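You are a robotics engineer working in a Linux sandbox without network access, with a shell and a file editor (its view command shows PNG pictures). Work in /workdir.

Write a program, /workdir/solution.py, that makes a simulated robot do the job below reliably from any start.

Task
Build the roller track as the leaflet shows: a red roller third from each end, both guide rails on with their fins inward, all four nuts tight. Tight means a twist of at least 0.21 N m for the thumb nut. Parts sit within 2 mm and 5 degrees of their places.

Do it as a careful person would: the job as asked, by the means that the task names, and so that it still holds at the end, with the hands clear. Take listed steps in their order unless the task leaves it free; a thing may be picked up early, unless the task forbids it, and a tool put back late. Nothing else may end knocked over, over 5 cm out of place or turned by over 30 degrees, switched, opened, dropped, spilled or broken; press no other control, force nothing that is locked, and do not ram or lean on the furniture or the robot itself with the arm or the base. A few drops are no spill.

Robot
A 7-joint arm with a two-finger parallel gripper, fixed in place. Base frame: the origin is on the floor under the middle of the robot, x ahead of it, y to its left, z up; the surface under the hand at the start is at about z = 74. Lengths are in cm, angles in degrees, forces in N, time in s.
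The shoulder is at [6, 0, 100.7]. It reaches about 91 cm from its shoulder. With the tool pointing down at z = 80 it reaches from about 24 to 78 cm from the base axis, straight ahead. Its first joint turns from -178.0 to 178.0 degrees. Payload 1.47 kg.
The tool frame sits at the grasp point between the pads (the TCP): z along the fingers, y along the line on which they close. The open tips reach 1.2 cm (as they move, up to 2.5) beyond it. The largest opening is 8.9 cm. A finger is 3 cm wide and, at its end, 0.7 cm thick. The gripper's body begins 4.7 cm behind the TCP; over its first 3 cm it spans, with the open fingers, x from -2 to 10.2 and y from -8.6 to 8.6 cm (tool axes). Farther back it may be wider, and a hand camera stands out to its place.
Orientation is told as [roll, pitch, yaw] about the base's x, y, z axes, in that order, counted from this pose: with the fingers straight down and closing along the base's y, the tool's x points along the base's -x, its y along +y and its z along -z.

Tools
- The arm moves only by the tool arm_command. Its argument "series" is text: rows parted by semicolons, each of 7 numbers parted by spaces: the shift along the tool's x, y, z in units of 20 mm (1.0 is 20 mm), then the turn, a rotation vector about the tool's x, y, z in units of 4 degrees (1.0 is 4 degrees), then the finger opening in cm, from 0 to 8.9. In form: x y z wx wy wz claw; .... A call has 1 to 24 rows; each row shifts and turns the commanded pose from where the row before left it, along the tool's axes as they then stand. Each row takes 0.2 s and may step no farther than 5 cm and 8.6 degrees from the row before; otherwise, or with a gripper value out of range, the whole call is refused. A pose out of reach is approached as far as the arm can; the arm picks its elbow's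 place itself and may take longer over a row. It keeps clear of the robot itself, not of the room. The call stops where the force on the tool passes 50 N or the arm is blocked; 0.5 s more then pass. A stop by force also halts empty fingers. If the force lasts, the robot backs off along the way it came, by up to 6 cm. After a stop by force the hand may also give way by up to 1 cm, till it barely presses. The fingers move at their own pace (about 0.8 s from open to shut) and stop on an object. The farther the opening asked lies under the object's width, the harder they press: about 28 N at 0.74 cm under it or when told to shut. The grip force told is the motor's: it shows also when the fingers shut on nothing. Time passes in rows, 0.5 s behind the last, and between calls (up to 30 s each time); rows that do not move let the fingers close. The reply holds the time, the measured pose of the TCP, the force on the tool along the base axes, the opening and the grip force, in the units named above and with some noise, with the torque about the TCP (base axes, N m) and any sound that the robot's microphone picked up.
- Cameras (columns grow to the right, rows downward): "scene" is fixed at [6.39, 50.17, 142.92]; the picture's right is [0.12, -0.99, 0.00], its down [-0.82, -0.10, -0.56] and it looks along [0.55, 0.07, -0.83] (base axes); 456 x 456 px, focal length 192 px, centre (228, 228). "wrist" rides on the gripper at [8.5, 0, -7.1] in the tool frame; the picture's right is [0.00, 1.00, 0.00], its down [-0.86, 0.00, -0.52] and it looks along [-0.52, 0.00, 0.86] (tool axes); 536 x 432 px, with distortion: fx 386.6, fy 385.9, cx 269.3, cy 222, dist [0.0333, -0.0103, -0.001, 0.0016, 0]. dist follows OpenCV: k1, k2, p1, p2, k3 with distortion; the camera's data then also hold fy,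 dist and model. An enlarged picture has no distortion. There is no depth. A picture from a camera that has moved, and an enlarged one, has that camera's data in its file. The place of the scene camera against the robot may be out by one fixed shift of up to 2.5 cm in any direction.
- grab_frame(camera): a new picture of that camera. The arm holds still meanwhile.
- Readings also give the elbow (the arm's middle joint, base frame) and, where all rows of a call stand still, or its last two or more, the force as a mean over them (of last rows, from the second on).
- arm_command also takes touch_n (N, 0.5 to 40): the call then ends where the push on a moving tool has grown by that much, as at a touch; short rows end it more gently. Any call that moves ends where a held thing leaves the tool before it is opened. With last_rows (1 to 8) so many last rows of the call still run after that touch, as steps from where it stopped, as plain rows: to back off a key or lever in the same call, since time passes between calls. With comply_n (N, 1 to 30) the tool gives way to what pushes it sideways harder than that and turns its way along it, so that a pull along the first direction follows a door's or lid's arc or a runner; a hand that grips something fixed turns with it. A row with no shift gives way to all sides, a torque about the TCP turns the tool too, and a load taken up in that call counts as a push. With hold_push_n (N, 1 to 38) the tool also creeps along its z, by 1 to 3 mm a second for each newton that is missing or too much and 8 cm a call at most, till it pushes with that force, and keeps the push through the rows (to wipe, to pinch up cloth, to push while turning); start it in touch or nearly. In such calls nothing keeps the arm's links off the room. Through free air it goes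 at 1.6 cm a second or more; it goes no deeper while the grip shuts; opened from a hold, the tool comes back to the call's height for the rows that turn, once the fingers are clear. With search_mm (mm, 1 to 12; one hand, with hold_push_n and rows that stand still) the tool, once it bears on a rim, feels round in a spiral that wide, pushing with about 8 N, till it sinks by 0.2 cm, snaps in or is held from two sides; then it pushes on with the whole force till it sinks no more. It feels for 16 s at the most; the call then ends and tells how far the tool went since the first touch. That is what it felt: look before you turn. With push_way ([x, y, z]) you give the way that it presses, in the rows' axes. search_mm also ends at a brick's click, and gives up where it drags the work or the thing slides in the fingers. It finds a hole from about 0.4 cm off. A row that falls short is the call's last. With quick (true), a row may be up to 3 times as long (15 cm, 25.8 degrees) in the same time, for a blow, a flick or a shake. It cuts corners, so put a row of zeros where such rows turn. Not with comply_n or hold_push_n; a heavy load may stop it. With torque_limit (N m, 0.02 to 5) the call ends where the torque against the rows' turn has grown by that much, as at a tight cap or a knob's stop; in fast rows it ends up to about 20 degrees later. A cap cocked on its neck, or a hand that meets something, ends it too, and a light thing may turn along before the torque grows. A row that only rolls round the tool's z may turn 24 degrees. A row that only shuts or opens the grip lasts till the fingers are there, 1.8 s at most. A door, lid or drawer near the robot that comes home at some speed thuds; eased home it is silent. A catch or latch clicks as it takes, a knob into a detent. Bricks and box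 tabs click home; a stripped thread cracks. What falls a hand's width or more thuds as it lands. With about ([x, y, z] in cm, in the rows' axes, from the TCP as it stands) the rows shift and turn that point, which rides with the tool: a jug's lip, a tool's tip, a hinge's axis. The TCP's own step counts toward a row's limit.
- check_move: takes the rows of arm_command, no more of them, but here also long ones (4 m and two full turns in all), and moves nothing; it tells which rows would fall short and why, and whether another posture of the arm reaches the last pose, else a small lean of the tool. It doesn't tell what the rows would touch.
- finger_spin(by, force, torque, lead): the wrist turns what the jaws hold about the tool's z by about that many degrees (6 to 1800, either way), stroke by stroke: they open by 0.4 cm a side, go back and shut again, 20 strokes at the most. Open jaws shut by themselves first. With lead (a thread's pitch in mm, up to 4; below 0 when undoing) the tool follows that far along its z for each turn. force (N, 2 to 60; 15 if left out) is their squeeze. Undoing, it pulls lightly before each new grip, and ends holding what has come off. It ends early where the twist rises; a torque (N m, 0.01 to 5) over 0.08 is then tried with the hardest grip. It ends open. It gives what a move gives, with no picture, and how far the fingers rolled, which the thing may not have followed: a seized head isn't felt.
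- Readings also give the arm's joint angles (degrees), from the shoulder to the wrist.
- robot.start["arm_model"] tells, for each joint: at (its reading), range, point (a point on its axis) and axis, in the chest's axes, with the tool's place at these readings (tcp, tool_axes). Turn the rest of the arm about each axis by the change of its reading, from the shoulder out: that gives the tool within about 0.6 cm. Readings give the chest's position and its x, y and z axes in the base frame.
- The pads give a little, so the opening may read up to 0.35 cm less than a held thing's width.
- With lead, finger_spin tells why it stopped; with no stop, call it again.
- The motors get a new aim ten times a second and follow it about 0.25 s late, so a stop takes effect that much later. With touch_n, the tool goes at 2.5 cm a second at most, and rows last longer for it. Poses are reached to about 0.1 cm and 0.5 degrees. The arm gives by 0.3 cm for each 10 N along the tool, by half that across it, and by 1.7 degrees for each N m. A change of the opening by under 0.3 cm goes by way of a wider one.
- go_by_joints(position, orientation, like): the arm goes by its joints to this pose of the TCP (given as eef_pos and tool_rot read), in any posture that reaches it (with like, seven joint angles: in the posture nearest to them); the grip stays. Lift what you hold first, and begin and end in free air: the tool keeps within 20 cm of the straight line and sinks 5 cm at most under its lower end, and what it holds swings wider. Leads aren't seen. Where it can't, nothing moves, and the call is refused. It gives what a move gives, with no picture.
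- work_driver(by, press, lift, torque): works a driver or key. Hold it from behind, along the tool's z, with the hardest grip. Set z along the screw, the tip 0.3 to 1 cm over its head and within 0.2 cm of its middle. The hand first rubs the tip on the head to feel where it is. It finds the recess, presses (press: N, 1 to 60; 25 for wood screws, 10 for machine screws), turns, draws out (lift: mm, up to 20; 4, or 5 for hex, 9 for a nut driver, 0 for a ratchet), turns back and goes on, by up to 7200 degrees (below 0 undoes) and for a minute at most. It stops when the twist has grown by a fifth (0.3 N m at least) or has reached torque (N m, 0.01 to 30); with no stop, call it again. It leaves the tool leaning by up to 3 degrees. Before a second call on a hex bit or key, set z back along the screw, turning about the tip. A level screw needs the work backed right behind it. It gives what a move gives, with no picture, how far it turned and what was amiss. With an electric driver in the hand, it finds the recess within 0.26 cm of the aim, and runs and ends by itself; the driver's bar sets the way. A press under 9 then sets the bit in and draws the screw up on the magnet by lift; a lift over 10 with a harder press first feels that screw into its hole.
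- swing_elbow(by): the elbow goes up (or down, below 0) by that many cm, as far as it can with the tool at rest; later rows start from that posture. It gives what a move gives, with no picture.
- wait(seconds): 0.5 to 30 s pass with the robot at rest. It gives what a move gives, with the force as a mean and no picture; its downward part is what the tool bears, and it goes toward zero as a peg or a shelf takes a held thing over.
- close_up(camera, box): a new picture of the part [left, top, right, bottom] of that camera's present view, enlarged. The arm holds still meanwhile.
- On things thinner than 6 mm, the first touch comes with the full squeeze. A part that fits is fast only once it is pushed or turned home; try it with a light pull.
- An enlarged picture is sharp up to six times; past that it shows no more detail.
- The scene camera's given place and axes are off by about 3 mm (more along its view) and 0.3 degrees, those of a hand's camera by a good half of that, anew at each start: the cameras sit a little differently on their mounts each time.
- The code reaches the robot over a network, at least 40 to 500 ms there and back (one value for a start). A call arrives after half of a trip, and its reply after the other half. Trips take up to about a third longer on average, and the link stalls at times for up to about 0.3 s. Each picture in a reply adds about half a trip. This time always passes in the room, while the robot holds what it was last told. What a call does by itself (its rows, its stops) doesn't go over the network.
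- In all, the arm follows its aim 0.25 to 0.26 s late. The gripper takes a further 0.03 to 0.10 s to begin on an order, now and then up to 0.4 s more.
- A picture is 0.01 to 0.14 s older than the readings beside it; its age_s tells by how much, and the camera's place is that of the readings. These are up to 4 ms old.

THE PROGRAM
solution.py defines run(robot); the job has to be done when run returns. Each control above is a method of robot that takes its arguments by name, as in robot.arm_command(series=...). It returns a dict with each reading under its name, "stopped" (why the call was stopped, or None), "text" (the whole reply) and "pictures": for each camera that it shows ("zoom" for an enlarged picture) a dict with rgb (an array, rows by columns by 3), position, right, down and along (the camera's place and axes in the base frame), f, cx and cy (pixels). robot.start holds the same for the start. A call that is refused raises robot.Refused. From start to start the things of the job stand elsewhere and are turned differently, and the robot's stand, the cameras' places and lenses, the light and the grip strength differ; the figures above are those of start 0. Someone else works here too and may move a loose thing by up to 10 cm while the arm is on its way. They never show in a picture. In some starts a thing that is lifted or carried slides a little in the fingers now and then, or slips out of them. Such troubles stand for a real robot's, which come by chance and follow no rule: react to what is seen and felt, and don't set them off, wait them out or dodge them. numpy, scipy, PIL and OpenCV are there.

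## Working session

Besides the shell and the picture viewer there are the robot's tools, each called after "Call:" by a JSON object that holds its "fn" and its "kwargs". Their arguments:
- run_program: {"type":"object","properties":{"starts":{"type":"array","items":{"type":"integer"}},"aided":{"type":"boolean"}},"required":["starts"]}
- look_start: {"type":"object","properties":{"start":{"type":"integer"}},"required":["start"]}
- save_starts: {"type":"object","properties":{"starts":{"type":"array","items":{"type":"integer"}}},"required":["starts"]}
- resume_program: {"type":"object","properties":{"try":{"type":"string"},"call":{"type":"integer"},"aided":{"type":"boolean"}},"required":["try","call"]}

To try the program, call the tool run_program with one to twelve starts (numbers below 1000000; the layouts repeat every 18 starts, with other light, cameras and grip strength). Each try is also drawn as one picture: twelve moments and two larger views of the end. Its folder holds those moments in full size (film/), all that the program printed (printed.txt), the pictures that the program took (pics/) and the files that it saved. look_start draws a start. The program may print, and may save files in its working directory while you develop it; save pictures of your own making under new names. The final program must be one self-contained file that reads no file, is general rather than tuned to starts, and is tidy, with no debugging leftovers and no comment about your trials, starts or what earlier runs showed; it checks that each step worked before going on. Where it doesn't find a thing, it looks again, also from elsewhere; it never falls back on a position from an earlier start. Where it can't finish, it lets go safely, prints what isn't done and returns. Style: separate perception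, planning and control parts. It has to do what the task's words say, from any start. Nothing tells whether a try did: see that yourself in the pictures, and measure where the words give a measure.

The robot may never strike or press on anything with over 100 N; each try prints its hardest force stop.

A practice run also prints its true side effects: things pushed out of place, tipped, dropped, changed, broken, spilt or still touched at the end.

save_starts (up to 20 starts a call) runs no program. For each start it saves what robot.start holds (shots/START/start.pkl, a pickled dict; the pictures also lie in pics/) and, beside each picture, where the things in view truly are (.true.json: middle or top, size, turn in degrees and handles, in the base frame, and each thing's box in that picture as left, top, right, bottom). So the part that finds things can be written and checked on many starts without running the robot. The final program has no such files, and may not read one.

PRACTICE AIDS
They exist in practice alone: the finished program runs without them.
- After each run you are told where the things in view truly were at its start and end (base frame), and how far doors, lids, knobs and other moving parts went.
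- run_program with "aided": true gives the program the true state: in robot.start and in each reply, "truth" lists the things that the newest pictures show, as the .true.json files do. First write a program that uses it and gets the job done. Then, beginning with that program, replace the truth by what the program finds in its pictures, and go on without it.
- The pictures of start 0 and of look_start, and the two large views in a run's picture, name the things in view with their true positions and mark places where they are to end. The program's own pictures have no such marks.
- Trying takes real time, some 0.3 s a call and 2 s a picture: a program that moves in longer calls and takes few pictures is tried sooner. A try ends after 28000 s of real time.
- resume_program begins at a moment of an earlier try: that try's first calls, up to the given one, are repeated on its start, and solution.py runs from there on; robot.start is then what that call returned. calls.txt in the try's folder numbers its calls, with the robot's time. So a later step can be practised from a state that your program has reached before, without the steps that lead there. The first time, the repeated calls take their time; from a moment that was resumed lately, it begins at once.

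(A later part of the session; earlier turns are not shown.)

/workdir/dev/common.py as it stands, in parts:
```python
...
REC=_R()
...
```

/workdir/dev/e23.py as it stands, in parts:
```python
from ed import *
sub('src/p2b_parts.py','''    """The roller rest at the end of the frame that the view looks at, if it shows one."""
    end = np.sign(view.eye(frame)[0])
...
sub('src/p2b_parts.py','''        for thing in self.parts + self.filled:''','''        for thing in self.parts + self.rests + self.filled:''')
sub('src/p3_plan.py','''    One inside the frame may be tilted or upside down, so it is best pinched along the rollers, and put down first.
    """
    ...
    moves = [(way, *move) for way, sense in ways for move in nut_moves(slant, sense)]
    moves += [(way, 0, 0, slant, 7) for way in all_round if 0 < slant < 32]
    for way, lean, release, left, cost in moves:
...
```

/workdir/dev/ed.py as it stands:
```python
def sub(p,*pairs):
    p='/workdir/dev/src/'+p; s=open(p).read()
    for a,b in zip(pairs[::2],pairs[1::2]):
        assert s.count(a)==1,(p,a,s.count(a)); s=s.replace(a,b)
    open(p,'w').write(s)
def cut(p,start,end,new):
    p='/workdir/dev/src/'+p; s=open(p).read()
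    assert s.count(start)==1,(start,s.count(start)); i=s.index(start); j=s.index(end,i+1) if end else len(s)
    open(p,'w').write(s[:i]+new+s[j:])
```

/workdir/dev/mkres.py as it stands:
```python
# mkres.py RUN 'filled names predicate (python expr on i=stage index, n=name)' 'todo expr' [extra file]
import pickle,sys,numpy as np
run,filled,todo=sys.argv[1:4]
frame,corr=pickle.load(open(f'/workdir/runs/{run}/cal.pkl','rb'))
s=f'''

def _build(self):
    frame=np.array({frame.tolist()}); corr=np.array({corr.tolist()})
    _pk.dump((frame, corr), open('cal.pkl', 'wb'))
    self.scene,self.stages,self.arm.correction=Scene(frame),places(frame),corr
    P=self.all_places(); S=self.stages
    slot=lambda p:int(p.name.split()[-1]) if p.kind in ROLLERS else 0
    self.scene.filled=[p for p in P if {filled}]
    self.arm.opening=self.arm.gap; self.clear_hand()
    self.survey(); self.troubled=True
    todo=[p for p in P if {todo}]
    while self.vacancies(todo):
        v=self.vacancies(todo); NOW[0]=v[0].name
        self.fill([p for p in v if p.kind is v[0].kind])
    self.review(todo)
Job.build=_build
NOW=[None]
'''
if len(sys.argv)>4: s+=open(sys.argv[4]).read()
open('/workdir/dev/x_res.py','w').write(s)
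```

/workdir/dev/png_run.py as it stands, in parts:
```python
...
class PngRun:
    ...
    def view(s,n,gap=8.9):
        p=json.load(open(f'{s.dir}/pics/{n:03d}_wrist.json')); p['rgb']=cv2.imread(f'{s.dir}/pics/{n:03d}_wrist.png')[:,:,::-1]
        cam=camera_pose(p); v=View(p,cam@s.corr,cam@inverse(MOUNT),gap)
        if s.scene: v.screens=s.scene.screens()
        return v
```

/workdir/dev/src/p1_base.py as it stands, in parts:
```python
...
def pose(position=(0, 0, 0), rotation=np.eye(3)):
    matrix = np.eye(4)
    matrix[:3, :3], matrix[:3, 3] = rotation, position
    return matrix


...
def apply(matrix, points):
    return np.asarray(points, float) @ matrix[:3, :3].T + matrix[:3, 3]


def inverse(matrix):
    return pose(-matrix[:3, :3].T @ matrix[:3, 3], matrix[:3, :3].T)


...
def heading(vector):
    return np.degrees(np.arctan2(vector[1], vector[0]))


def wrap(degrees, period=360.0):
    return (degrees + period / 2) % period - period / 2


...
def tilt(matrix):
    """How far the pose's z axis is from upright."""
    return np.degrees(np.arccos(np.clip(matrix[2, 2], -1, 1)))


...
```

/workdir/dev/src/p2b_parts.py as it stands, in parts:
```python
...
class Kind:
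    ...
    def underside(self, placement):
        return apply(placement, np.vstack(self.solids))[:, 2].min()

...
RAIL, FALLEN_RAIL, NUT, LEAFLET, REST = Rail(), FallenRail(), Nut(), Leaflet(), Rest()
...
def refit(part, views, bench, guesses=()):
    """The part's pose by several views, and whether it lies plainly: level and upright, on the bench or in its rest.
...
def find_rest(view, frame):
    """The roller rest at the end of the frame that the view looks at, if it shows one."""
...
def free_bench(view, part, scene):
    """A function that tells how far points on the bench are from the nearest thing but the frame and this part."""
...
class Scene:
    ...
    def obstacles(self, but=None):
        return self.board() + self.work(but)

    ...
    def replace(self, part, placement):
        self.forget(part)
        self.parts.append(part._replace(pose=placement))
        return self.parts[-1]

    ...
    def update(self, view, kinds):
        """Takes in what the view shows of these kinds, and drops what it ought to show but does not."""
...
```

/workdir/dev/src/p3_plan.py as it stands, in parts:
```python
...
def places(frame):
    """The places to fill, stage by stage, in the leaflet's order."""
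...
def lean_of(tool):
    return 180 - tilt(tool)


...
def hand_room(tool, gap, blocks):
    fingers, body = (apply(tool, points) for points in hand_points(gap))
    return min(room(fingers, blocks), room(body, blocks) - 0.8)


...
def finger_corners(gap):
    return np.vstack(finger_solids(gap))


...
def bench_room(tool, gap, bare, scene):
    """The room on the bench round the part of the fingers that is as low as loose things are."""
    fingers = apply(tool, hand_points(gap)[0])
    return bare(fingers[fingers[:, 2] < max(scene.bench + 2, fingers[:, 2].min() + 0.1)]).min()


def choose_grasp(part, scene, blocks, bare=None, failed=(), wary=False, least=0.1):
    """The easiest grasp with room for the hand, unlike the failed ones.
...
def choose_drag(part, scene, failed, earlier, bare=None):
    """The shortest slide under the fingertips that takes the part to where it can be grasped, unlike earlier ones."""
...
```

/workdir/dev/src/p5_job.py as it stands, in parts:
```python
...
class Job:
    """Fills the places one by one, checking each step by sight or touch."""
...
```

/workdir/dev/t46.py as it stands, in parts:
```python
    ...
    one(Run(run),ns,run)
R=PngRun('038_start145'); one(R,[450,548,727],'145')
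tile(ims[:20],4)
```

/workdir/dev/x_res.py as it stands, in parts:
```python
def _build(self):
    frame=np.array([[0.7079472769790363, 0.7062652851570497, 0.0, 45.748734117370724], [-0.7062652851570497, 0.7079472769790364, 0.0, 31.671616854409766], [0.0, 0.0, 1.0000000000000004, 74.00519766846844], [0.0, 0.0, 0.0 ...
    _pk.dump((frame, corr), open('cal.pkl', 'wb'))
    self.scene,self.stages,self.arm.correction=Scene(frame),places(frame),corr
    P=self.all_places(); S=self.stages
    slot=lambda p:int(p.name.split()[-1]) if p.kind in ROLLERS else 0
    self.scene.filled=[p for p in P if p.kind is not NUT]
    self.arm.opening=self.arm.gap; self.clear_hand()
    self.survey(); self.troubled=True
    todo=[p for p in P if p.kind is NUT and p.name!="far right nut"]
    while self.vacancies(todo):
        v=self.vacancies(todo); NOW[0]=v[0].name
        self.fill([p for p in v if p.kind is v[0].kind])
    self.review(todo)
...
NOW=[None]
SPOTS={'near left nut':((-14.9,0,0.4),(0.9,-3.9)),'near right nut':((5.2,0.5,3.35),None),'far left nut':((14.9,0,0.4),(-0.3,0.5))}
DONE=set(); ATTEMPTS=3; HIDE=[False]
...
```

```bash
cd /workdir/dev; sed -i "s#sub('src/#sub('#" e23.py; python3 e23.py && cat > t45.py <<'E'
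from png_run import *
R=PngRun('038_start145'); sc=R.scene; L=lambda p:apply(inverse(R.frame),p).round(2)
P=[p for s in places(R.frame) for p in s]; sc.filled=[p for p in P if p.name not in('far right nut','far left nut')]
REC.on=False
sc.rests=[find_rest(R.view(450),R.frame)]
for ns in ([450,452,454,457],[548,550,552,555],[620,622,624,627],[705,707]):
    vs=[R.view(n) for n in ns]; sc.parts=[]; sc.update(vs[0],[NUT])
    parts=[p for p in sc.parts if L(p.pose[:3,3])[0]<-16]
    if not parts: print(ns,'none'); continue
    part=parts[0]; pl,plain=refit(part,vs,sc.bench) if len(vs)>1 else (part.pose,None); part=sc.replace(part,pl)
    print(ns,L(pl[:3,3]),'tilt',round(tilt(pl)),'under',round(NUT.underside(pl)-sc.bench,2),plain)
    bare=free_bench(vs[0],part,sc)
    failed=[];drags=[]
    for k in range(6):
        t=time.time()
        wary=len(failed)>len(drags); blocks=sc.obstacles(but=part)
        gr=choose_grasp(part,sc,blocks,bare,failed,wary)
        if gr is not None:
            failed.append(gr.tool); print('  grasp',round(wrap(heading(gr.tool[:3,0])-heading(R.frame[:3,0]))),'lean',round(lean_of(gr.tool)),np.round(gr[1:3],2),gr[3],'tipz',round(apply(gr.tool,finger_corners(gr.opening))[:,2].min()-sc.bench,2),'room',round(hand_room(gr.tool,gr.opening,blocks),2),'seen',bench_room(gr.tool,gr.opening,bare,sc),round(time.time()-t,1))
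        else:
            d=choose_drag(part,sc,failed,drags,bare); drags.append(part.pose if d is None else d.tool)
            print('  drag',None if d is None else ((R.frame[:3,:3].T@d.shift).round(1),round(wrap(heading(d.tool[:3,0])-heading(R.frame[:3,0])))),round(time.time()-t,1))
E
timeout 550 python3 t45.py 2>&1 | grep -v Warn
```

```text
[450, 452, 454, 457] [-19.34   5.75   0.36] tilt 25 under 0.03 False
  grasp 148 lean 0 [ 3.9  10.56] 0 tipz 0.59 room 0.24 seen 0.0 0.7
  drag (array([0.7, 0.7, 0. ]), 47) 10.7
  grasp 158 lean 0 [ 3.9  12.55] 0 tipz 0.59 room 0.24 seen 0.0 0.7
  drag (array([0.7, 0.7, 0. ]), 47) 10.9
  grasp 148 lean 0 [ 3.9 14.5] 0 tipz 0.59 room 0.24 seen 0.0 0.7
  drag (array([ 0.1, -2. ,  0. ]), 47) 3.3
[548, 550, 552, 555] [-19.19   5.75   0.34] tilt 21 under 0.06 False
  grasp 6 lean 5 [3.9  9.68] 26 tipz 1.0 room 0.1 seen 0.12187501 0.7
  grasp 6 lean 5 [ 3.9  11.68] 26 tipz 1.0 room 0.1 seen 0.12187501 0.7
  grasp 6 lean 5 [ 3.9  13.68] 26 tipz 1.0 room 0.1 seen 0.12187501 0.7
  drag (array([ 0.4, -1.5,  0. ]), 59) 9.9
  drag (array([ 0.4, -1.5,  0. ]), 59) 9.9
  drag (array([ 0.5, -1.9,  0. ]), 59) 4.5
[620, 622, 624, 627] [-19.13   5.83   0.28] tilt 18 under 0.03 False
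  grasp 148 lean 0 [ 3.9  10.56] 0 tipz 0.6 room 0.14 seen 0.0 0.7
  drag (array([ 0.2, -3. ,  0. ]), 48) 19.5
  grasp 158 lean 0 [ 3.9  12.55] 0 tipz 0.6 room 0.25 seen 0.0 0.8
  drag (array([ 0.2, -3. ,  0. ]), 48) 19.0
  grasp 148 lean 0 [ 3.9 14.5] 0 tipz 0.6 room 0.14 seen 0.0 0.8
  drag (array([ 0.2, -3. ,  0. ]), 48) 6.0
[705, 707] [-18.92   5.97   0.  ] tilt 0 under 0.0 True
  grasp 148 lean 0 [3.9  2.88] None tipz 0.49 room 0.14 seen 0.0 0.4
  grasp 178 lean 5 [3.4  9.09] -5 tipz 0.53 room 0.16 seen 0.16022325 3.3
  grasp 178 lean 5 [ 3.4  11.09] -5 tipz 0.53 room 0.16 seen 0.16022325 3.7
  drag (array([0.7, 0.7, 0. ]), 45) 126.2
  drag (array([0.7, 0.7, 0. ]), 45) 127.9
  drag None 149.3
```

```bash
cd /workdir/dev; python3 - <<'E'
from ed import *
sub('p3_plan.py','(way, 0, 0, slant, 7)','(way, 0, 0, slant, 5.5)')
E
sed -i "s#frame,corr=pickle.load(open(f'/workdir/runs/{run}/cal.pkl','rb'))#import os\nf=f'/workdir/runs/{run}/cal.pkl'\nframe,corr=pickle.load(open(f if os.path.exists(f) else f'/workdir/dev/cal_{run}.pkl','rb'))[:2]#" mkres.py
cat > x_extra.py <<'E'
_sv=Job.survey
def _survey(self):
    _sv(self); self.locate_rests()
Job.survey=_survey
E
python3 mkres.py 038_start145 'p.name not in ("far left nut","far right nut")' 'p.name in ("far left nut","far right nut")' x_extra.py && ./build.sh x_res.py && cat devfoot.py | head -60; cat n_nut.py
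```

```text
# ---- development recorder ----
import pickle as _pk, time as _time
class _Rec:
    def __init__(s,robot):
        s.r=robot; s.start=robot.start; s.Refused=robot.Refused; s.n=0; s.log=open('log.txt','w'); s.last=robot.start; s.pics=[]
    def note(s,*a):
        print('#',*[np.round(x,3).tolist() if isinstance(x,(np.ndarray,float)) else x for x in a],file=s.log,flush=True)
    def hook(s,job,path):
        if 'HOOK' in globals(): HOOK(job,path)
    def __getattr__(s,name):
        f=getattr(s.r,name)
        def g(**k):
            s.n+=1
            try: r=f(**k)
            except s.Refused as e:
                print(s.n,name,'REFUSED',e,file=s.log,flush=True); raise
            kk={a:b for a,b in k.items() if a!='series'}
            if 'eef_pos' in r:
                s.last={a:b for a,b in r.items() if a not in('truth','pictures')}
                extra={a:b for a,b in r.items() if a not in ('truth','pictures','text','t','eef_pos','tool_rot','force','ft_torque','finger_gap','finger_force','joint angles','elbow','chest position','chest axes','stopped',"joints allow a turn about the tool's z of") and not a.startswith('stopped in')}
                print(s.n,name[:6],len(k.get('series','').split(';')),kk or '','t',r['t'],r['eef_pos'],r['tool_rot'],'F',r['force'],'T',r['ft_torque'],'g',r['finger_gap'],r['finger_force'],'J',[round(x) for x in r['joint angles']],(r['stopped'] or '')[:90],extra or '',file=s.log,flush=True)
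            else: print(s.n,name,kk,'' if r.get('pictures') else r['text'],file=s.log,flush=True)
            for p in r.get('pictures',{}).values():
                _pk.dump(dict(pic=p,read=s.last,n=s.n),open('p%04d.pkl'%s.n,'wb'))
            return r
        return g
_run=run
def run(robot):
    global REC
    REC=_Rec(robot); np.set_printoptions(suppress=True,linewidth=200)
    _run(REC)
def disc_scores(view, rims, holes):
    """How much like a nut's upper face the picture is round these points: even and dark, with a rim and a hole."""
    image = cv2.GaussianBlur(view.brightness(), (0, 0), 0.7)

    def rings(middles, *radii):
        points = middles[:, None] + turned([(0, radius) for radius in radii], 2)[::2]
        return np.where(view.shows(points), view.sample(image, view.project(points)), np.nan)

    face, beside = rings(rims, 1.1), rings(rims, 1.65)
    level = np.median(face, axis=1, keepdims=True)
    rim = np.tanh(np.abs(np.nan_to_num(beside - level)) / 0.15).mean(axis=1)
    uneven = np.tanh(np.abs(face - level) / 0.15).mean(axis=1)
    hole = np.tanh((np.median(rings(holes, 0.55), axis=1) - rings(holes, 0.15).mean(axis=1)) / 0.2)
    dark = level[:, 0] < np.log(0.6 * view.light + 12)
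    return np.nan_to_num(dark * (rim - 1.5 * uneven + 0.6 * hole)).clip(0)
```

Call:
{"fn": "resume_program", "kwargs": {"try": "038_start145", "call": 400}}

```text
start 145: the program ran to its end; ended at 1526 s after 111 calls; force stops 0; side effects: none; picture: runs/039_start145/film.png
truly, at the start (base frame, cm): roller middle [18.6, 59.2, 75.6], turned -40.0 degrees; roller middle [21.1, 57.1, 75.6], turned -40.0 degrees; brake roller middle [28.7, 50.7, 75.6], turned -40.0 degrees; roller middle [23.6, 55.0, 75.6], turned -40.0 degrees; roller middle [26.2, 52.9, 75.6], turned -40.0 degrees; roller middle [61.6, 14.1, 75.6], turned -36.0 degrees; roller middle [64.2, 12.2, 75.6], turned -36.0 degrees; brake roller middle [58.9, 16.0, 75.6], turned -36.0 degrees; roller middle [66.8, 10.3, 75.6], turned -36.0 degrees; roller middle [69.6, 8.3, 75.6], turned -36.0 degrees; guide rail middle [51.6, 45.2, 75.1], turned -45.0 degrees; guide rail middle [54.9, 47.9, 75.1], turned 135.0 degrees; thumb nut middle [26.2, 29.5, 74.7], turned -85.0 degrees; thumb nut middle [36.3, 76.7, 74.7], turned -13.0 degrees; thumb nut middle [65.1, 27.4, 74.7], turned -33.0 degrees; thumb nut middle [80.5, 15.7, 74.7], turned -18.0 degrees
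truly, at the end (base frame, cm): roller middle [33.9, 43.5, 76.8], turned -45.0 degrees; roller middle [35.9, 41.6, 76.8], turned -45.0 degrees; brake roller middle [37.6, 39.7, 76.8], turned -45.0 degrees; roller middle [39.5, 37.9, 76.8], turned -45.0 degrees; roller middle [41.4, 36.1, 76.8], turned -45.0 degrees; roller middle [43.2, 34.2, 76.8], turned -45.0 degrees; roller middle [45.1, 32.5, 76.8], turned -45.0 degrees; brake roller middle [46.9, 30.7, 76.8], turned -45.0 degrees; roller middle [48.8, 28.8, 76.8], turned -45.0 degrees; roller middle [50.6, 26.9, 76.8], turned -45.0 degrees; guide rail middle [47.2, 40.2, 78.7], turned -45.0 degrees; guide rail middle [37.3, 30.4, 78.7], turned 135.0 degrees; thumb nut middle [26.9, 40.3, 78.8], turned -114.0 degrees; thumb nut middle [37.2, 50.6, 78.8], turned -55.0 degrees; thumb nut middle [47.4, 19.8, 78.8], turned -59.0 degrees; thumb nut middle [57.7, 30.1, 78.8], turned -29.0 degrees
The roller track is built.
```

```bash
cd /workdir/dev; cat ../runs/039_start145/printed.txt; grep '^#' ../runs/039_start145/log.txt | cut -c1-220; ls ../runs/039_start145/pics | tr '\n' ' '
```

```text
The roller track is built.
# leaflet [53.25, 55.659, 73.963] [('nut', [33.0, 52.8, 74.0], 1.0), ('nut', [80.5, 15.8, 74.0], 1.0)]
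# rest [-27.391, 0.908, -0.0] 5.226 0.909 42
# rest [31.338, -0.841, -0.0] 9.326 0.95 36
# ===== far left nut 0
# hint [32.953, 52.811, 73.963] 1.0 [([32.9, 52.7, 74.0], 0.97)]
# refit [32.887, 52.749, 75.935] nut [(180, np.float64(0.57), np.float64(0.8), np.float64(0.9)), (0, np.float64(0.34), np.float64(0.71), np.float64(0.8))]
# refit [32.582, 52.977, 74.286] nut [(25, np.float64(-0.02), np.float64(0.93), np.float64(1.05)), (0, np.float64(0.21), np.float64(0.75), np.float64(0.87)), (157, np.float64(0.24), np.float64(0.85), np.float64(0.86)), (
# grasp [32.905, 52.725, 76.946] tw 40.0 lean 0.0 3.9 9.059 0
# hint [38.969, 57.709, 74.221] 0.966 [([38.5, 57.7, 74.0], 1.0)]
# refit [38.497, 57.681, 73.967] nut [(0, np.float64(0.0), np.float64(0.98), np.float64(1.14)), (180, np.float64(0.41), np.float64(0.97), np.float64(1.07))]
# grasp [38.496, 57.68, 76.713] tw -10.0 lean 0.0 3.9 0.094 None
# held nut [-0.008, -0.037, 2.807] was [0.011, -0.0, 2.807] sup 0.898
# miss [[-0.038, 0.011, 1.24]]
# height 0.67 [0.09, -0.017, 0.67]
# caught True 0.59 [0.014, 0.045, 0.59]
# nut top 0.027 True
# check far left nut 1 sup 0.918 off [0.081, 0.114, 0.233] True
# ===== far right nut 0
# hint [80.517, 15.837, 73.963] 1.0 [([80.5, 15.8, 74.0], 0.93)]
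# refit [80.557, 15.811, 74.055] nut [(0, np.float64(0.09), np.float64(0.96), np.float64(1.18)), (180, np.float64(0.56), np.float64(0.93), np.float64(1.1))]
# grasp [80.869, 15.877, 76.926] tw -0.0 lean 15.0 3.9 4.875 15
# hint [66.678, 30.022, 73.938] 0.931 [([66.6, 30.1, 74.0], 0.98)]
# refit [66.642, 30.12, 74.066] nut [(0, np.float64(0.1), np.float64(0.99), np.float64(1.13)), (180, np.float64(0.53), np.float64(0.96), np.float64(1.06))]
# grasp [66.606, 30.104, 76.713] tw 0.0 lean 0.0 3.9 0.0 None
# held nut [0.025, -0.061, 2.647] was [0.043, -0.0, 2.647] sup 0.96
# miss [[0.024, 0.034, 1.25]]
# height 0.62 [0.066, -0.022, 0.62]
# caught True 0.57 [0.064, -0.022, 0.57]
# nut top 0.017 True
# check far right nut 1 sup 0.936 off [0.123, 0.07, 0.23] True
# check far left nut 1 sup 1.0 off [0.058, 0.031, 0.043] True
# check far right nut 1 sup 1.0 off [0.036, 0.042, 0.099] True
448_wrist.json 448_wrist.png 451_wrist.json 451_wrist.png 453_wrist.json 453_wrist.png 455_wrist.json 455_wrist.png 457_wrist.json 457_wrist.png 459_wrist.json 459_wrist.png 461_wrist.json 461_wrist.png 463_wrist.json 463_wrist.png 465_wrist.json 465_wrist.png 468_wrist.json 468_wrist.png 482_wrist.json 482_wrist.png 484_wrist.json 484_wrist.png 491_wrist.json 491_wrist.png 511_wrist.json 511_wrist.png 513_wrist.json 513_wrist.png 515_wrist.json 515_wrist.png 517_wrist.json 517_wrist.png 530_wrist.json 530_wrist.png 532_wrist.json 532_wrist.png 542_wrist.json 542_wrist.png 564_wrist.json 564_wrist.png 566_wrist.json 566_wrist.png 
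```

```bash
cd /workdir/dev; rm -rf src_bak12; cp -r src src_bak12; ./final.sh; cp ../solution.py final_040.py; diff final_038.py final_040.py | grep -c '^[<>]'
```

```text
unused: []
2390 ../solution.py
8f6fced8cd273dcd0d69ada6bc11e846  ../solution.py
84
```

Call:
{"fn": "run_program", "kwargs": {"starts": [156,157,158,159,160,161,162,163,164,165]}}

```text
start 156: the program ran to its end; ended at 1444 s after 416 calls; force stops 0; side effects: none; picture: runs/040_start156/film.png
truly, at the start (base frame, cm): roller middle [18.2, 50.7, 75.6], turned -34.0 degrees; roller middle [20.9, 48.8, 75.6], turned -34.0 degrees; brake roller middle [29.1, 43.2, 75.6], turned -34.0 degrees; roller middle [23.7, 46.9, 75.6], turned -34.0 degrees; roller middle [26.4, 45.1, 75.6], turned -34.0 degrees; roller middle [61.3, 14.0, 75.6], turned -54.0 degrees; roller middle [63.2, 11.4, 75.6], turned -54.0 degrees; brake roller middle [59.4, 16.7, 75.6], turned -54.0 degrees; roller middle [65.2, 8.7, 75.6], turned -54.0 degrees; roller middle [67.1, 6.0, 75.6], turned -54.0 degrees; guide rail middle [53.4, 38.8, 75.1], turned -42.0 degrees; guide rail middle [53.2, 50.4, 75.1], turned 134.0 degrees; thumb nut middle [37.1, 56.7, 74.7], turned -91.0 degrees; thumb nut middle [32.0, 65.3, 74.7], turned -123.0 degrees; thumb nut middle [72.5, 19.4, 74.7], turned 96.0 degrees; thumb nut middle [65.3, -6.0, 74.7], turned -2.0 degrees
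truly, at the end (base frame, cm): roller middle [37.6, 40.0, 76.8], turned -45.0 degrees; roller middle [43.1, 34.5, 76.8], turned -45.0 degrees; brake roller middle [41.2, 36.2, 76.8], turned -45.0 degrees; roller middle [39.4, 38.1, 76.8], turned -45.0 degrees; roller middle [44.9, 32.7, 76.8], turned -45.0 degrees; roller middle [48.6, 29.0, 76.8], turned -45.0 degrees; roller middle [46.7, 30.8, 76.8], turned -45.0 degrees; brake roller middle [50.5, 27.1, 76.8], turned -45.0 degrees; roller middle [52.2, 25.2, 76.8], turned -45.0 degrees; roller middle [54.1, 23.4, 76.8], turned -45.0 degrees; guide rail middle [50.8, 36.6, 78.7], turned -45.0 degrees; guide rail middle [40.9, 26.7, 78.7], turned 135.0 degrees; thumb nut middle [30.4, 36.8, 78.8], turned -128.0 degrees; thumb nut middle [40.7, 47.1, 78.8], turned -174.0 degrees; thumb nut middle [50.9, 16.3, 78.8], turned 71.0 degrees; thumb nut middle [61.2, 26.6, 78.8], turned -14.0 degrees
near guide rail: the fingers did not close on the part
The roller track is built.

start 157: the program ran to its end; ended at 1361 s after 391 calls; force stops 0; side effects: none; picture: runs/040_start157/film.png
truly, at the start (base frame, cm): roller middle [11.9, 45.5, 75.6], turned -37.0 degrees; roller middle [14.5, 43.5, 75.6], turned -37.0 degrees; brake roller middle [22.3, 37.5, 75.6], turned -37.0 degrees; roller middle [17.1, 41.5, 75.6], turned -37.0 degrees; roller middle [19.7, 39.5, 75.6], turned -37.0 degrees; roller middle [55.7, 6.8, 75.6], turned -58.0 degrees; roller middle [57.4, 4.0, 75.6], turned -58.0 degrees; brake roller middle [54.0, 9.6, 75.6], turned -58.0 degrees; roller middle [59.1, 1.2, 75.6], turned -58.0 degrees; roller middle [60.9, -1.7, 75.6], turned -58.0 degrees; guide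 rail middle [53.4, 35.7, 75.1], turned -45.0 degrees; guide rail middle [57.8, 40.3, 75.1], turned 135.0 degrees; thumb nut middle [32.0, 20.0, 74.7], turned 76.0 degrees; thumb nut middle [40.4, 60.4, 74.7], turned 49.0 degrees; thumb nut middle [66.9, 15.5, 74.7], turned 106.0 degrees; thumb nut middle [82.1, 18.7, 74.7], turned 133.0 degrees
truly, at the end (base frame, cm): roller middle [34.0, 36.4, 76.8], turned -45.0 degrees; roller middle [35.8, 34.5, 76.8], turned -45.0 degrees; brake roller middle [37.7, 32.7, 76.8], turned -45.0 degrees; roller middle [39.6, 31.0, 76.8], turned -45.0 degrees; roller middle [41.3, 29.0, 76.8], turned -45.0 degrees; roller middle [43.2, 27.2, 76.8], turned -45.0 degrees; roller middle [45.1, 25.5, 76.8], turned -45.0 degrees; brake roller middle [46.8, 23.5, 76.8], turned -45.0 degrees; roller middle [48.7, 21.7, 76.8], turned -45.0 degrees; roller middle [50.6, 19.9, 76.8], turned -45.0 degrees; guide rail middle [47.3, 33.1, 78.7], turned -45.0 degrees; guide rail middle [37.4, 23.2, 78.7], turned 135.0 degrees; thumb nut middle [26.9, 33.2, 78.8], turned 66.0 degrees; thumb nut middle [37.2, 43.6, 78.8], turned 10.0 degrees; thumb nut middle [47.4, 12.7, 78.8], turned 84.0 degrees; thumb nut middle [57.7, 23.1, 78.8], turned 58.0 degrees
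The roller track is built.

start 158: the program ran to its end; ended at 1516 s after 460 calls; force stops 0; side effects: none; picture: runs/040_start158/film.png
truly, at the start (base frame, cm): roller middle [18.0, 63.0, 75.6], turned -50.0 degrees; roller middle [20.1, 60.5, 75.6], turned -50.0 degrees; brake roller middle [26.4, 52.9, 75.6], turned -50.0 degrees; roller middle [22.2, 58.0, 75.6], turned -50.0 degrees; roller middle [24.3, 55.4, 75.6], turned -50.0 degrees; roller middle [57.5, 19.9, 75.6], turned -56.0 degrees; roller middle [59.3, 17.3, 75.6], turned -56.0 degrees; brake roller middle [55.7, 22.6, 75.6], turned -56.0 degrees; roller middle [61.2, 14.5, 75.6], turned -56.0 degrees; roller middle [63.1, 11.7, 75.6], turned -56.0 degrees; guide rail middle [56.5, 43.8, 75.1], turned -46.0 degrees; guide rail middle [54.0, 54.4, 75.1], turned 130.0 degrees; thumb nut middle [29.4, 67.6, 74.7], turned 12.0 degrees; thumb nut middle [31.8, 79.2, 74.7], turned -65.0 degrees; thumb nut middle [70.2, 38.4, 74.7], turned -4.0 degrees; thumb nut middle [69.4, 25.2, 74.7], turned 158.0 degrees
truly, at the end (base frame, cm): roller middle [34.0, 50.6, 76.8], turned -45.0 degrees; roller middle [35.9, 48.7, 76.8], turned -45.0 degrees; brake roller middle [37.7, 46.8, 76.8], turned -45.0 degrees; roller middle [39.6, 45.1, 76.8], turned -45.0 degrees; roller middle [41.4, 43.2, 76.8], turned -45.0 degrees; roller middle [43.3, 41.4, 76.8], turned -45.0 degrees; roller middle [45.1, 39.6, 76.8], turned -45.0 degrees; brake roller middle [46.9, 37.7, 76.8], turned -45.0 degrees; roller middle [48.7, 35.9, 76.8], turned -45.0 degrees; roller middle [50.5, 34.0, 76.8], turned -45.0 degrees; guide rail middle [47.3, 47.2, 78.7], turned -45.0 degrees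; guide rail middle [37.4, 37.4, 78.7], turned 135.0 degrees; thumb nut middle [26.9, 47.4, 78.8], turned -26.0 degrees; thumb nut middle [37.2, 57.7, 78.8], turned -16.0 degrees; thumb nut middle [57.7, 37.2, 78.8], turned -26.0 degrees; thumb nut middle [47.4, 26.9, 78.8], turned 142.0 degrees
The roller track is built.

start 159: the program ran to its end; ended at 1381 s after 407 calls; force stops 0; side effects: none; picture: runs/040_start159/film.png
truly, at the start (base frame, cm): roller middle [44.5, 28.4, 75.6], turned -87.0 degrees; roller middle [44.7, 25.1, 75.6], turned -87.0 degrees; brake roller middle [45.3, 15.2, 75.6], turned -87.0 degrees; roller middle [44.9, 21.8, 75.6], turned -87.0 degrees; roller middle [45.1, 18.5, 75.6], turned -87.0 degrees; roller middle [45.7, -29.2, 75.6], turned -62.0 degrees; roller middle [47.2, -32.0, 75.6], turned -62.0 degrees; brake roller middle [44.1, -26.3, 75.6], turned -62.0 degrees; roller middle [48.7, -35.0, 75.6], turned -62.0 degrees; roller middle [50.3, -37.9, 75.6], turned -62.0 degrees; guide rail middle [65.6, -8.1, 75.1], turned -90.0 degrees; guide rail middle [70.5, -7.3, 75.1], turned 88.0 degrees; thumb nut middle [60.7, 14.0, 74.7], turned 3.0 degrees; thumb nut middle [64.2, 28.2, 74.7], turned -180.0 degrees; thumb nut middle [65.5, -43.6, 74.7], turned -142.0 degrees
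truly, at the end (base frame, cm): roller middle [54.8, 6.6, 76.8], turned -90.0 degrees; roller middle [54.8, 4.1, 76.8], turned -90.0 degrees; brake roller middle [54.7, 1.5, 76.8], turned -90.0 degrees; roller middle [54.9, -1.1, 76.8], turned -90.0 degrees; roller middle [54.9, -3.8, 76.8], turned -90.0 degrees; roller middle [54.8, -6.3, 76.8], turned -90.0 degrees; roller middle [54.8, -8.9, 76.8], turned -90.0 degrees; brake roller middle [54.8, -11.5, 76.8], turned -90.0 degrees; roller middle [54.8, -14.1, 76.8], turned -90.0 degrees; roller middle [54.8, -16.7, 76.8], turned -90.0 degrees; guide rail middle [61.8, -5.0, 78.7], turned -90.0 degrees; guide rail middle [47.8, -5.1, 78.7], turned 90.0 degrees; thumb nut middle [47.5, 9.5, 78.8], turned 50.0 degrees; thumb nut middle [62.1, 9.5, 78.8], turned 130.0 degrees; thumb nut middle [47.5, -19.5, 78.8], turned 16.0 degrees; thumb nut middle [62.1, -19.5, 78.8], turned -152.0 degrees
far guide rail: the fingers met something on the way down
The roller track is built.

start 160: the program ran to its end; ended at 1351 s after 421 calls; force stops 0; side effects: none; picture: runs/040_start160/film.png
truly, at the start (base frame, cm): roller middle [13.9, 53.9, 75.6], turned -40.0 degrees; roller middle [16.4, 51.8, 75.6], turned -40.0 degrees; brake roller middle [24.0, 45.5, 75.6], turned -40.0 degrees; roller middle [18.9, 49.7, 75.6], turned -40.0 degrees; roller middle [21.5, 47.6, 75.6], turned -40.0 degrees; roller middle [50.7, 13.7, 75.6], turned -52.0 degrees; roller middle [52.6, 11.2, 75.6], turned -52.0 degrees; brake roller middle [48.6, 16.3, 75.6], turned -52.0 degrees; roller middle [54.7, 8.6, 75.6], turned -52.0 degrees; roller middle [56.8, 5.9, 75.6], turned -52.0 degrees; guide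 rail middle [57.0, 38.9, 75.1], turned -43.0 degrees; guide rail middle [55.8, 48.6, 75.1], turned 132.0 degrees; thumb nut middle [34.4, 59.4, 74.7], turned 157.0 degrees; thumb nut middle [26.9, 65.5, 74.7], turned 162.0 degrees; thumb nut middle [31.7, 26.7, 74.7], turned -47.0 degrees; thumb nut middle [80.0, 27.2, 74.7], turned -117.0 degrees
truly, at the end (base frame, cm): roller middle [34.0, 43.5, 76.8], turned -45.0 degrees; roller middle [35.8, 41.6, 76.8], turned -45.0 degrees; brake roller middle [37.7, 39.8, 76.8], turned -45.0 degrees; roller middle [39.5, 38.0, 76.8], turned -45.0 degrees; roller middle [41.4, 36.1, 76.8], turned -45.0 degrees; roller middle [43.2, 34.4, 76.8], turned -45.0 degrees; roller middle [45.1, 32.5, 76.8], turned -45.0 degrees; brake roller middle [47.0, 30.6, 76.8], turned -45.0 degrees; roller middle [48.7, 28.8, 76.8], turned -45.0 degrees; roller middle [50.5, 27.0, 76.8], turned -45.0 degrees; guide rail middle [47.3, 40.2, 78.7], turned -45.0 degrees; guide rail middle [37.4, 30.3, 78.7], turned 135.0 degrees; thumb nut middle [37.2, 50.6, 78.8], turned 117.0 degrees; thumb nut middle [57.7, 30.1, 78.8], turned 92.0 degrees; thumb nut middle [26.9, 40.3, 78.8], turned -62.0 degrees; thumb nut middle [47.4, 19.8, 78.8], turned -175.0 degrees
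black roller in slot 1: the part slipped out of the fingers
The roller track is built.

start 161: the program ran to its end; ended at 1606 s after 480 calls; force stops 0; side effects: none; picture: runs/040_start161/film.png
truly, at the start (base frame, cm): roller middle [17.1, 54.5, 75.6], turned -52.0 degrees; roller middle [19.1, 51.9, 75.6], turned -52.0 degrees; brake roller middle [25.2, 44.1, 75.6], turned -52.0 degrees; roller middle [21.1, 49.3, 75.6], turned -52.0 degrees; roller middle [23.2, 46.7, 75.6], turned -52.0 degrees; roller middle [63.2, 19.3, 75.6], turned -53.0 degrees; roller middle [65.1, 16.7, 75.6], turned -53.0 degrees; brake roller middle [61.2, 22.0, 75.6], turned -53.0 degrees; roller middle [67.1, 14.1, 75.6], turned -53.0 degrees; roller middle [69.1, 11.4, 75.6], turned -53.0 degrees; guide rail middle [50.6, 47.3, 75.1], turned -46.0 degrees; guide rail middle [54.9, 52.5, 75.1], turned 137.0 degrees; thumb nut middle [32.2, 31.5, 74.7], turned -45.0 degrees; thumb nut middle [36.2, 67.7, 74.7], turned 61.0 degrees; thumb nut middle [68.3, 37.5, 74.7], turned -86.0 degrees; thumb nut middle [79.2, 21.0, 74.7], turned -177.0 degrees
truly, at the end (base frame, cm): roller middle [37.5, 47.0, 76.8], turned -45.0 degrees; roller middle [39.4, 45.2, 76.8], turned -45.0 degrees; brake roller middle [41.2, 43.4, 76.8], turned -45.0 degrees; roller middle [43.0, 41.5, 76.8], turned -45.0 degrees; roller middle [44.8, 39.7, 76.8], turned -45.0 degrees; roller middle [46.7, 37.9, 76.8], turned -45.0 degrees; roller middle [48.6, 36.1, 76.8], turned -45.0 degrees; brake roller middle [50.4, 34.2, 76.8], turned -45.0 degrees; roller middle [52.2, 32.3, 76.8], turned -45.0 degrees; roller middle [54.1, 30.4, 76.8], turned -45.0 degrees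; guide rail middle [50.7, 43.6, 78.7], turned -45.0 degrees; guide rail middle [40.9, 33.7, 78.7], turned 135.0 degrees; thumb nut middle [30.4, 43.8, 78.8], turned -67.0 degrees; thumb nut middle [40.7, 54.2, 78.8], turned 20.0 degrees; thumb nut middle [50.9, 23.3, 78.8], turned -114.0 degrees; thumb nut middle [61.2, 33.7, 78.8], turned 172.0 degrees
black roller in slot 6: the part slipped out of the fingers
The roller track is built.

start 162: the program ran to its end; ended at 1449 s after 425 calls; force stops 0; side effects: none; picture: runs/040_start162/film.png
truly, at the start (base frame, cm): roller middle [10.1, 53.7, 75.6], turned -27.0 degrees; roller middle [13.1, 52.2, 75.6], turned -27.0 degrees; brake roller middle [21.9, 47.7, 75.6], turned -27.0 degrees; roller middle [16.0, 50.7, 75.6], turned -27.0 degrees; roller middle [18.9, 49.2, 75.6], turned -27.0 degrees; roller middle [50.1, 17.9, 75.6], turned -32.0 degrees; roller middle [52.8, 16.2, 75.6], turned -32.0 degrees; brake roller middle [47.3, 19.7, 75.6], turned -32.0 degrees; roller middle [55.6, 14.4, 75.6], turned -32.0 degrees; roller middle [58.4, 12.6, 75.6], turned -32.0 degrees; guide rail middle [46.2, 47.3, 75.1], turned -44.0 degrees; guide rail middle [49.8, 51.8, 75.1], turned 138.0 degrees; thumb nut middle [26.7, 62.8, 74.7], turned 122.0 degrees; thumb nut middle [33.8, 66.9, 74.7], turned -25.0 degrees; thumb nut middle [62.4, 35.5, 74.7], turned -168.0 degrees; thumb nut middle [74.4, 34.2, 74.7], turned -82.0 degrees
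truly, at the end (base frame, cm): roller middle [30.5, 47.0, 76.8], turned -45.0 degrees; roller middle [32.3, 45.1, 76.8], turned -45.0 degrees; brake roller middle [34.2, 43.3, 76.8], turned -45.0 degrees; roller middle [36.0, 41.5, 76.8], turned -45.0 degrees; roller middle [37.9, 39.6, 76.8], turned -45.0 degrees; roller middle [39.7, 37.9, 76.8], turned -45.0 degrees; roller middle [41.5, 36.1, 76.8], turned -45.0 degrees; brake roller middle [43.3, 34.2, 76.8], turned -45.0 degrees; roller middle [45.1, 32.3, 76.8], turned -45.0 degrees; roller middle [47.0, 30.4, 76.8], turned -45.0 degrees; guide rail middle [43.7, 43.8, 78.7], turned -45.0 degrees; guide rail middle [33.8, 33.9, 78.7], turned 135.0 degrees; thumb nut middle [23.3, 43.8, 78.8], turned 79.0 degrees; thumb nut middle [33.6, 54.2, 78.8], turned -63.0 degrees; thumb nut middle [43.8, 23.3, 78.8], turned 168.0 degrees; thumb nut middle [54.2, 33.7, 78.8], turned -116.0 degrees
The roller track is built.

start 163: the program ran to its end; ended at 1399 s after 440 calls; force stops 0; side effects: none; picture: runs/040_start163/film.png
truly, at the start (base frame, cm): roller middle [18.6, 59.2, 75.6], turned -40.0 degrees; roller middle [21.1, 57.1, 75.6], turned -40.0 degrees; brake roller middle [28.7, 50.7, 75.6], turned -40.0 degrees; roller middle [23.6, 55.0, 75.6], turned -40.0 degrees; roller middle [26.2, 52.9, 75.6], turned -40.0 degrees; roller middle [61.6, 14.1, 75.6], turned -36.0 degrees; roller middle [64.2, 12.2, 75.6], turned -36.0 degrees; brake roller middle [58.9, 16.0, 75.6], turned -36.0 degrees; roller middle [66.8, 10.3, 75.6], turned -36.0 degrees; roller middle [69.6, 8.3, 75.6], turned -36.0 degrees; guide rail middle [51.6, 45.2, 75.1], turned -45.0 degrees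; guide rail middle [54.9, 47.9, 75.1], turned 135.0 degrees; thumb nut middle [26.2, 29.5, 74.7], turned -85.0 degrees; thumb nut middle [36.3, 76.7, 74.7], turned -13.0 degrees; thumb nut middle [65.1, 27.4, 74.7], turned -33.0 degrees; thumb nut middle [80.5, 15.7, 74.7], turned -18.0 degrees
truly, at the end (base frame, cm): roller middle [34.0, 43.5, 76.8], turned -45.0 degrees; roller middle [35.9, 41.6, 76.8], turned -45.0 degrees; brake roller middle [37.7, 39.8, 76.8], turned -45.0 degrees; roller middle [39.5, 38.1, 76.8], turned -45.0 degrees; roller middle [41.3, 36.1, 76.8], turned -45.0 degrees; roller middle [43.2, 34.3, 76.8], turned -45.0 degrees; roller middle [45.0, 32.5, 76.8], turned -45.0 degrees; brake roller middle [46.9, 30.7, 76.8], turned -45.0 degrees; roller middle [48.6, 28.8, 76.8], turned -45.0 degrees; roller middle [50.5, 26.9, 76.8], turned -45.0 degrees; guide rail middle [47.3, 40.2, 78.7], turned -45.0 degrees; guide rail middle [37.4, 30.3, 78.7], turned 135.0 degrees; thumb nut middle [26.9, 40.3, 78.8], turned -96.0 degrees; thumb nut middle [37.2, 50.6, 78.8], turned -141.0 degrees; thumb nut middle [47.4, 19.8, 78.8], turned -58.0 degrees; thumb nut middle [57.7, 30.1, 78.8], turned -38.0 degrees
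far guide rail: the fingers did not close on the part
The roller track is built.

start 164: the program ran to its end; ended at 1329 s after 402 calls; force stops 0; side effects: none; picture: runs/040_start164/film.png
truly, at the start (base frame, cm): roller middle [39.8, 27.8, 75.6], turned -89.0 degrees; roller middle [39.8, 24.5, 75.6], turned -89.0 degrees; brake roller middle [39.9, 14.6, 75.6], turned -89.0 degrees; roller middle [39.8, 21.2, 75.6], turned -89.0 degrees; roller middle [39.9, 17.9, 75.6], turned -89.0 degrees; roller middle [34.5, -30.2, 75.6], turned -92.0 degrees; roller middle [34.4, -33.4, 75.6], turned -92.0 degrees; brake roller middle [34.6, -26.9, 75.6], turned -92.0 degrees; roller middle [34.3, -36.7, 75.6], turned -92.0 degrees; roller middle [34.1, -40.1, 75.6], turned -92.0 degrees; guide rail middle [56.2, -4.5, 75.1], turned -83.0 degrees; guide rail middle [62.7, -5.0, 75.1], turned 90.0 degrees; thumb nut middle [44.8, -29.0, 74.7], turned -120.0 degrees; thumb nut middle [61.4, -44.2, 74.7], turned -136.0 degrees; roller rest middle [34.4, -33.5, 74.9], turned -92.0 degrees
truly, at the end (base frame, cm): roller middle [44.7, 6.7, 76.8], turned -90.0 degrees; roller middle [44.8, 4.1, 76.8], turned -90.0 degrees; brake roller middle [44.7, 1.5, 76.8], turned -90.0 degrees; roller middle [44.8, -1.1, 76.8], turned -90.0 degrees; roller middle [44.8, -3.7, 76.8], turned -90.0 degrees; roller middle [44.8, -6.3, 76.8], turned -90.0 degrees; roller middle [44.9, -8.9, 76.8], turned -90.0 degrees; brake roller middle [44.8, -11.5, 76.8], turned -90.0 degrees; roller middle [44.8, -14.1, 76.8], turned -90.0 degrees; roller middle [44.8, -16.7, 76.8], turned -90.0 degrees; guide rail middle [51.8, -5.1, 78.7], turned -90.0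 degrees; guide rail middle [37.8, -4.9, 78.7], turned 90.0 degrees; thumb nut middle [37.5, 9.5, 78.8], turned 56.0 degrees; thumb nut middle [37.5, -19.5, 78.8], turned -174.0 degrees; thumb nut middle [52.1, -19.5, 78.8], turned -147.0 degrees; roller rest middle [34.4, -33.6, 74.9], turned -92.0 degrees
The roller track is built.

start 165: the program ran to its end; ended at 1376 s after 407 calls; force stops 0; side effects: none; picture: runs/040_start165/film.png
truly, at the start (base frame, cm): roller middle [20.8, 45.0, 75.6], turned -36.0 degrees; roller middle [23.5, 43.1, 75.6], turned -36.0 degrees; brake roller middle [31.5, 37.3, 75.6], turned -36.0 degrees; roller middle [26.1, 41.2, 75.6], turned -36.0 degrees; roller middle [28.8, 39.3, 75.6], turned -36.0 degrees; roller middle [58.3, 1.1, 75.6], turned -59.0 degrees; roller middle [59.9, -1.6, 75.6], turned -59.0 degrees; brake roller middle [56.6, 4.0, 75.6], turned -59.0 degrees; roller middle [61.6, -4.5, 75.6], turned -59.0 degrees; roller middle [63.3, -7.4, 75.6], turned -59.0 degrees; guide rail middle [54.0, 31.3, 75.1], turned -45.0 degrees; guide rail middle [59.2, 34.9, 75.1], turned 139.0 degrees; thumb nut middle [49.4, 53.1, 74.7], turned -143.0 degrees; thumb nut middle [33.4, 57.9, 74.7], turned 15.0 degrees; thumb nut middle [72.8, 19.4, 74.7], turned -154.0 degrees; thumb nut middle [80.0, 10.4, 74.7], turned 35.0 degrees
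truly, at the end (base frame, cm): roller middle [37.5, 32.8, 76.8], turned -45.0 degrees; roller middle [39.3, 31.0, 76.8], turned -45.0 degrees; brake roller middle [41.3, 29.2, 76.8], turned -45.0 degrees; roller middle [43.1, 27.4, 76.8], turned -45.0 degrees; roller middle [45.0, 25.6, 76.8], turned -45.0 degrees; roller middle [46.7, 23.7, 76.8], turned -45.0 degrees; roller middle [48.6, 21.9, 76.8], turned -45.0 degrees; brake roller middle [50.4, 20.0, 76.8], turned -45.0 degrees; roller middle [52.2, 18.2, 76.8], turned -45.0 degrees; roller middle [54.0, 16.3, 76.8], turned -45.0 degrees; guide rail middle [50.7, 29.6, 78.7], turned -45.0 degrees; guide rail middle [40.8, 19.7, 78.7], turned 135.0 degrees; thumb nut middle [30.4, 29.7, 78.8], turned -33.0 degrees; thumb nut middle [50.9, 9.2, 78.8], turned -179.0 degrees; thumb nut middle [61.2, 19.5, 78.8], turned 19.0 degrees; roller rest middle [26.1, 41.2, 74.9], turned -35.0 degrees
The roller track is built.
```

```bash
cd /workdir/dev; cat t43.py; python3 t43.py 040; md5sum ../solution.py final_040.py; ls ../runs/040_start164
```

```text
import cv2,glob,sys,numpy as np
run=sys.argv[1]; ims=[]
for d in sorted(glob.glob(f'/workdir/runs/{run}_start*')):
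    fs=sorted(glob.glob(d+'/pics/*_wrist.png'),key=lambda f:int(f.split('/')[-1].split('_')[0]))
    # the last picture that is an overview: yellow rails both fully across
    best=None
    for f in fs[::-1][:12]:
        im=cv2.imread(f); y=(np.minimum(im[...,2],im[...,1]).astype(int)-im[...,0])>50
        ys,xs=np.nonzero(y)
        if len(xs) and xs.min()>40 and xs.max()<500 and xs.max()-xs.min()>280 and ys.max()-ys.min()<230: best=f; break
    im=cv2.imread(best or fs[-1])[70:330,40:500].copy(); cv2.putText(im,d[-3:]+' '+(best or fs[-1]).split('/')[-1][:3]+'/'+fs[-1].split('/')[-1][:3],(5,20),0,0.6,(0,0,255),2); ims.append(im)
while len(ims)%3: ims.append(ims[0]*0)
cv2.imwrite('/workdir/dev/v.png',np.vstack([np.hstack(ims[i:i+3]) for i in range(0,len(ims),3)]))
8f6fced8cd273dcd0d69ada6bc11e846  ../solution.py
8f6fced8cd273dcd0d69ada6bc11e846  final_040.py
calls.txt
film
film.png
pics
printed.txt
solution.py
```

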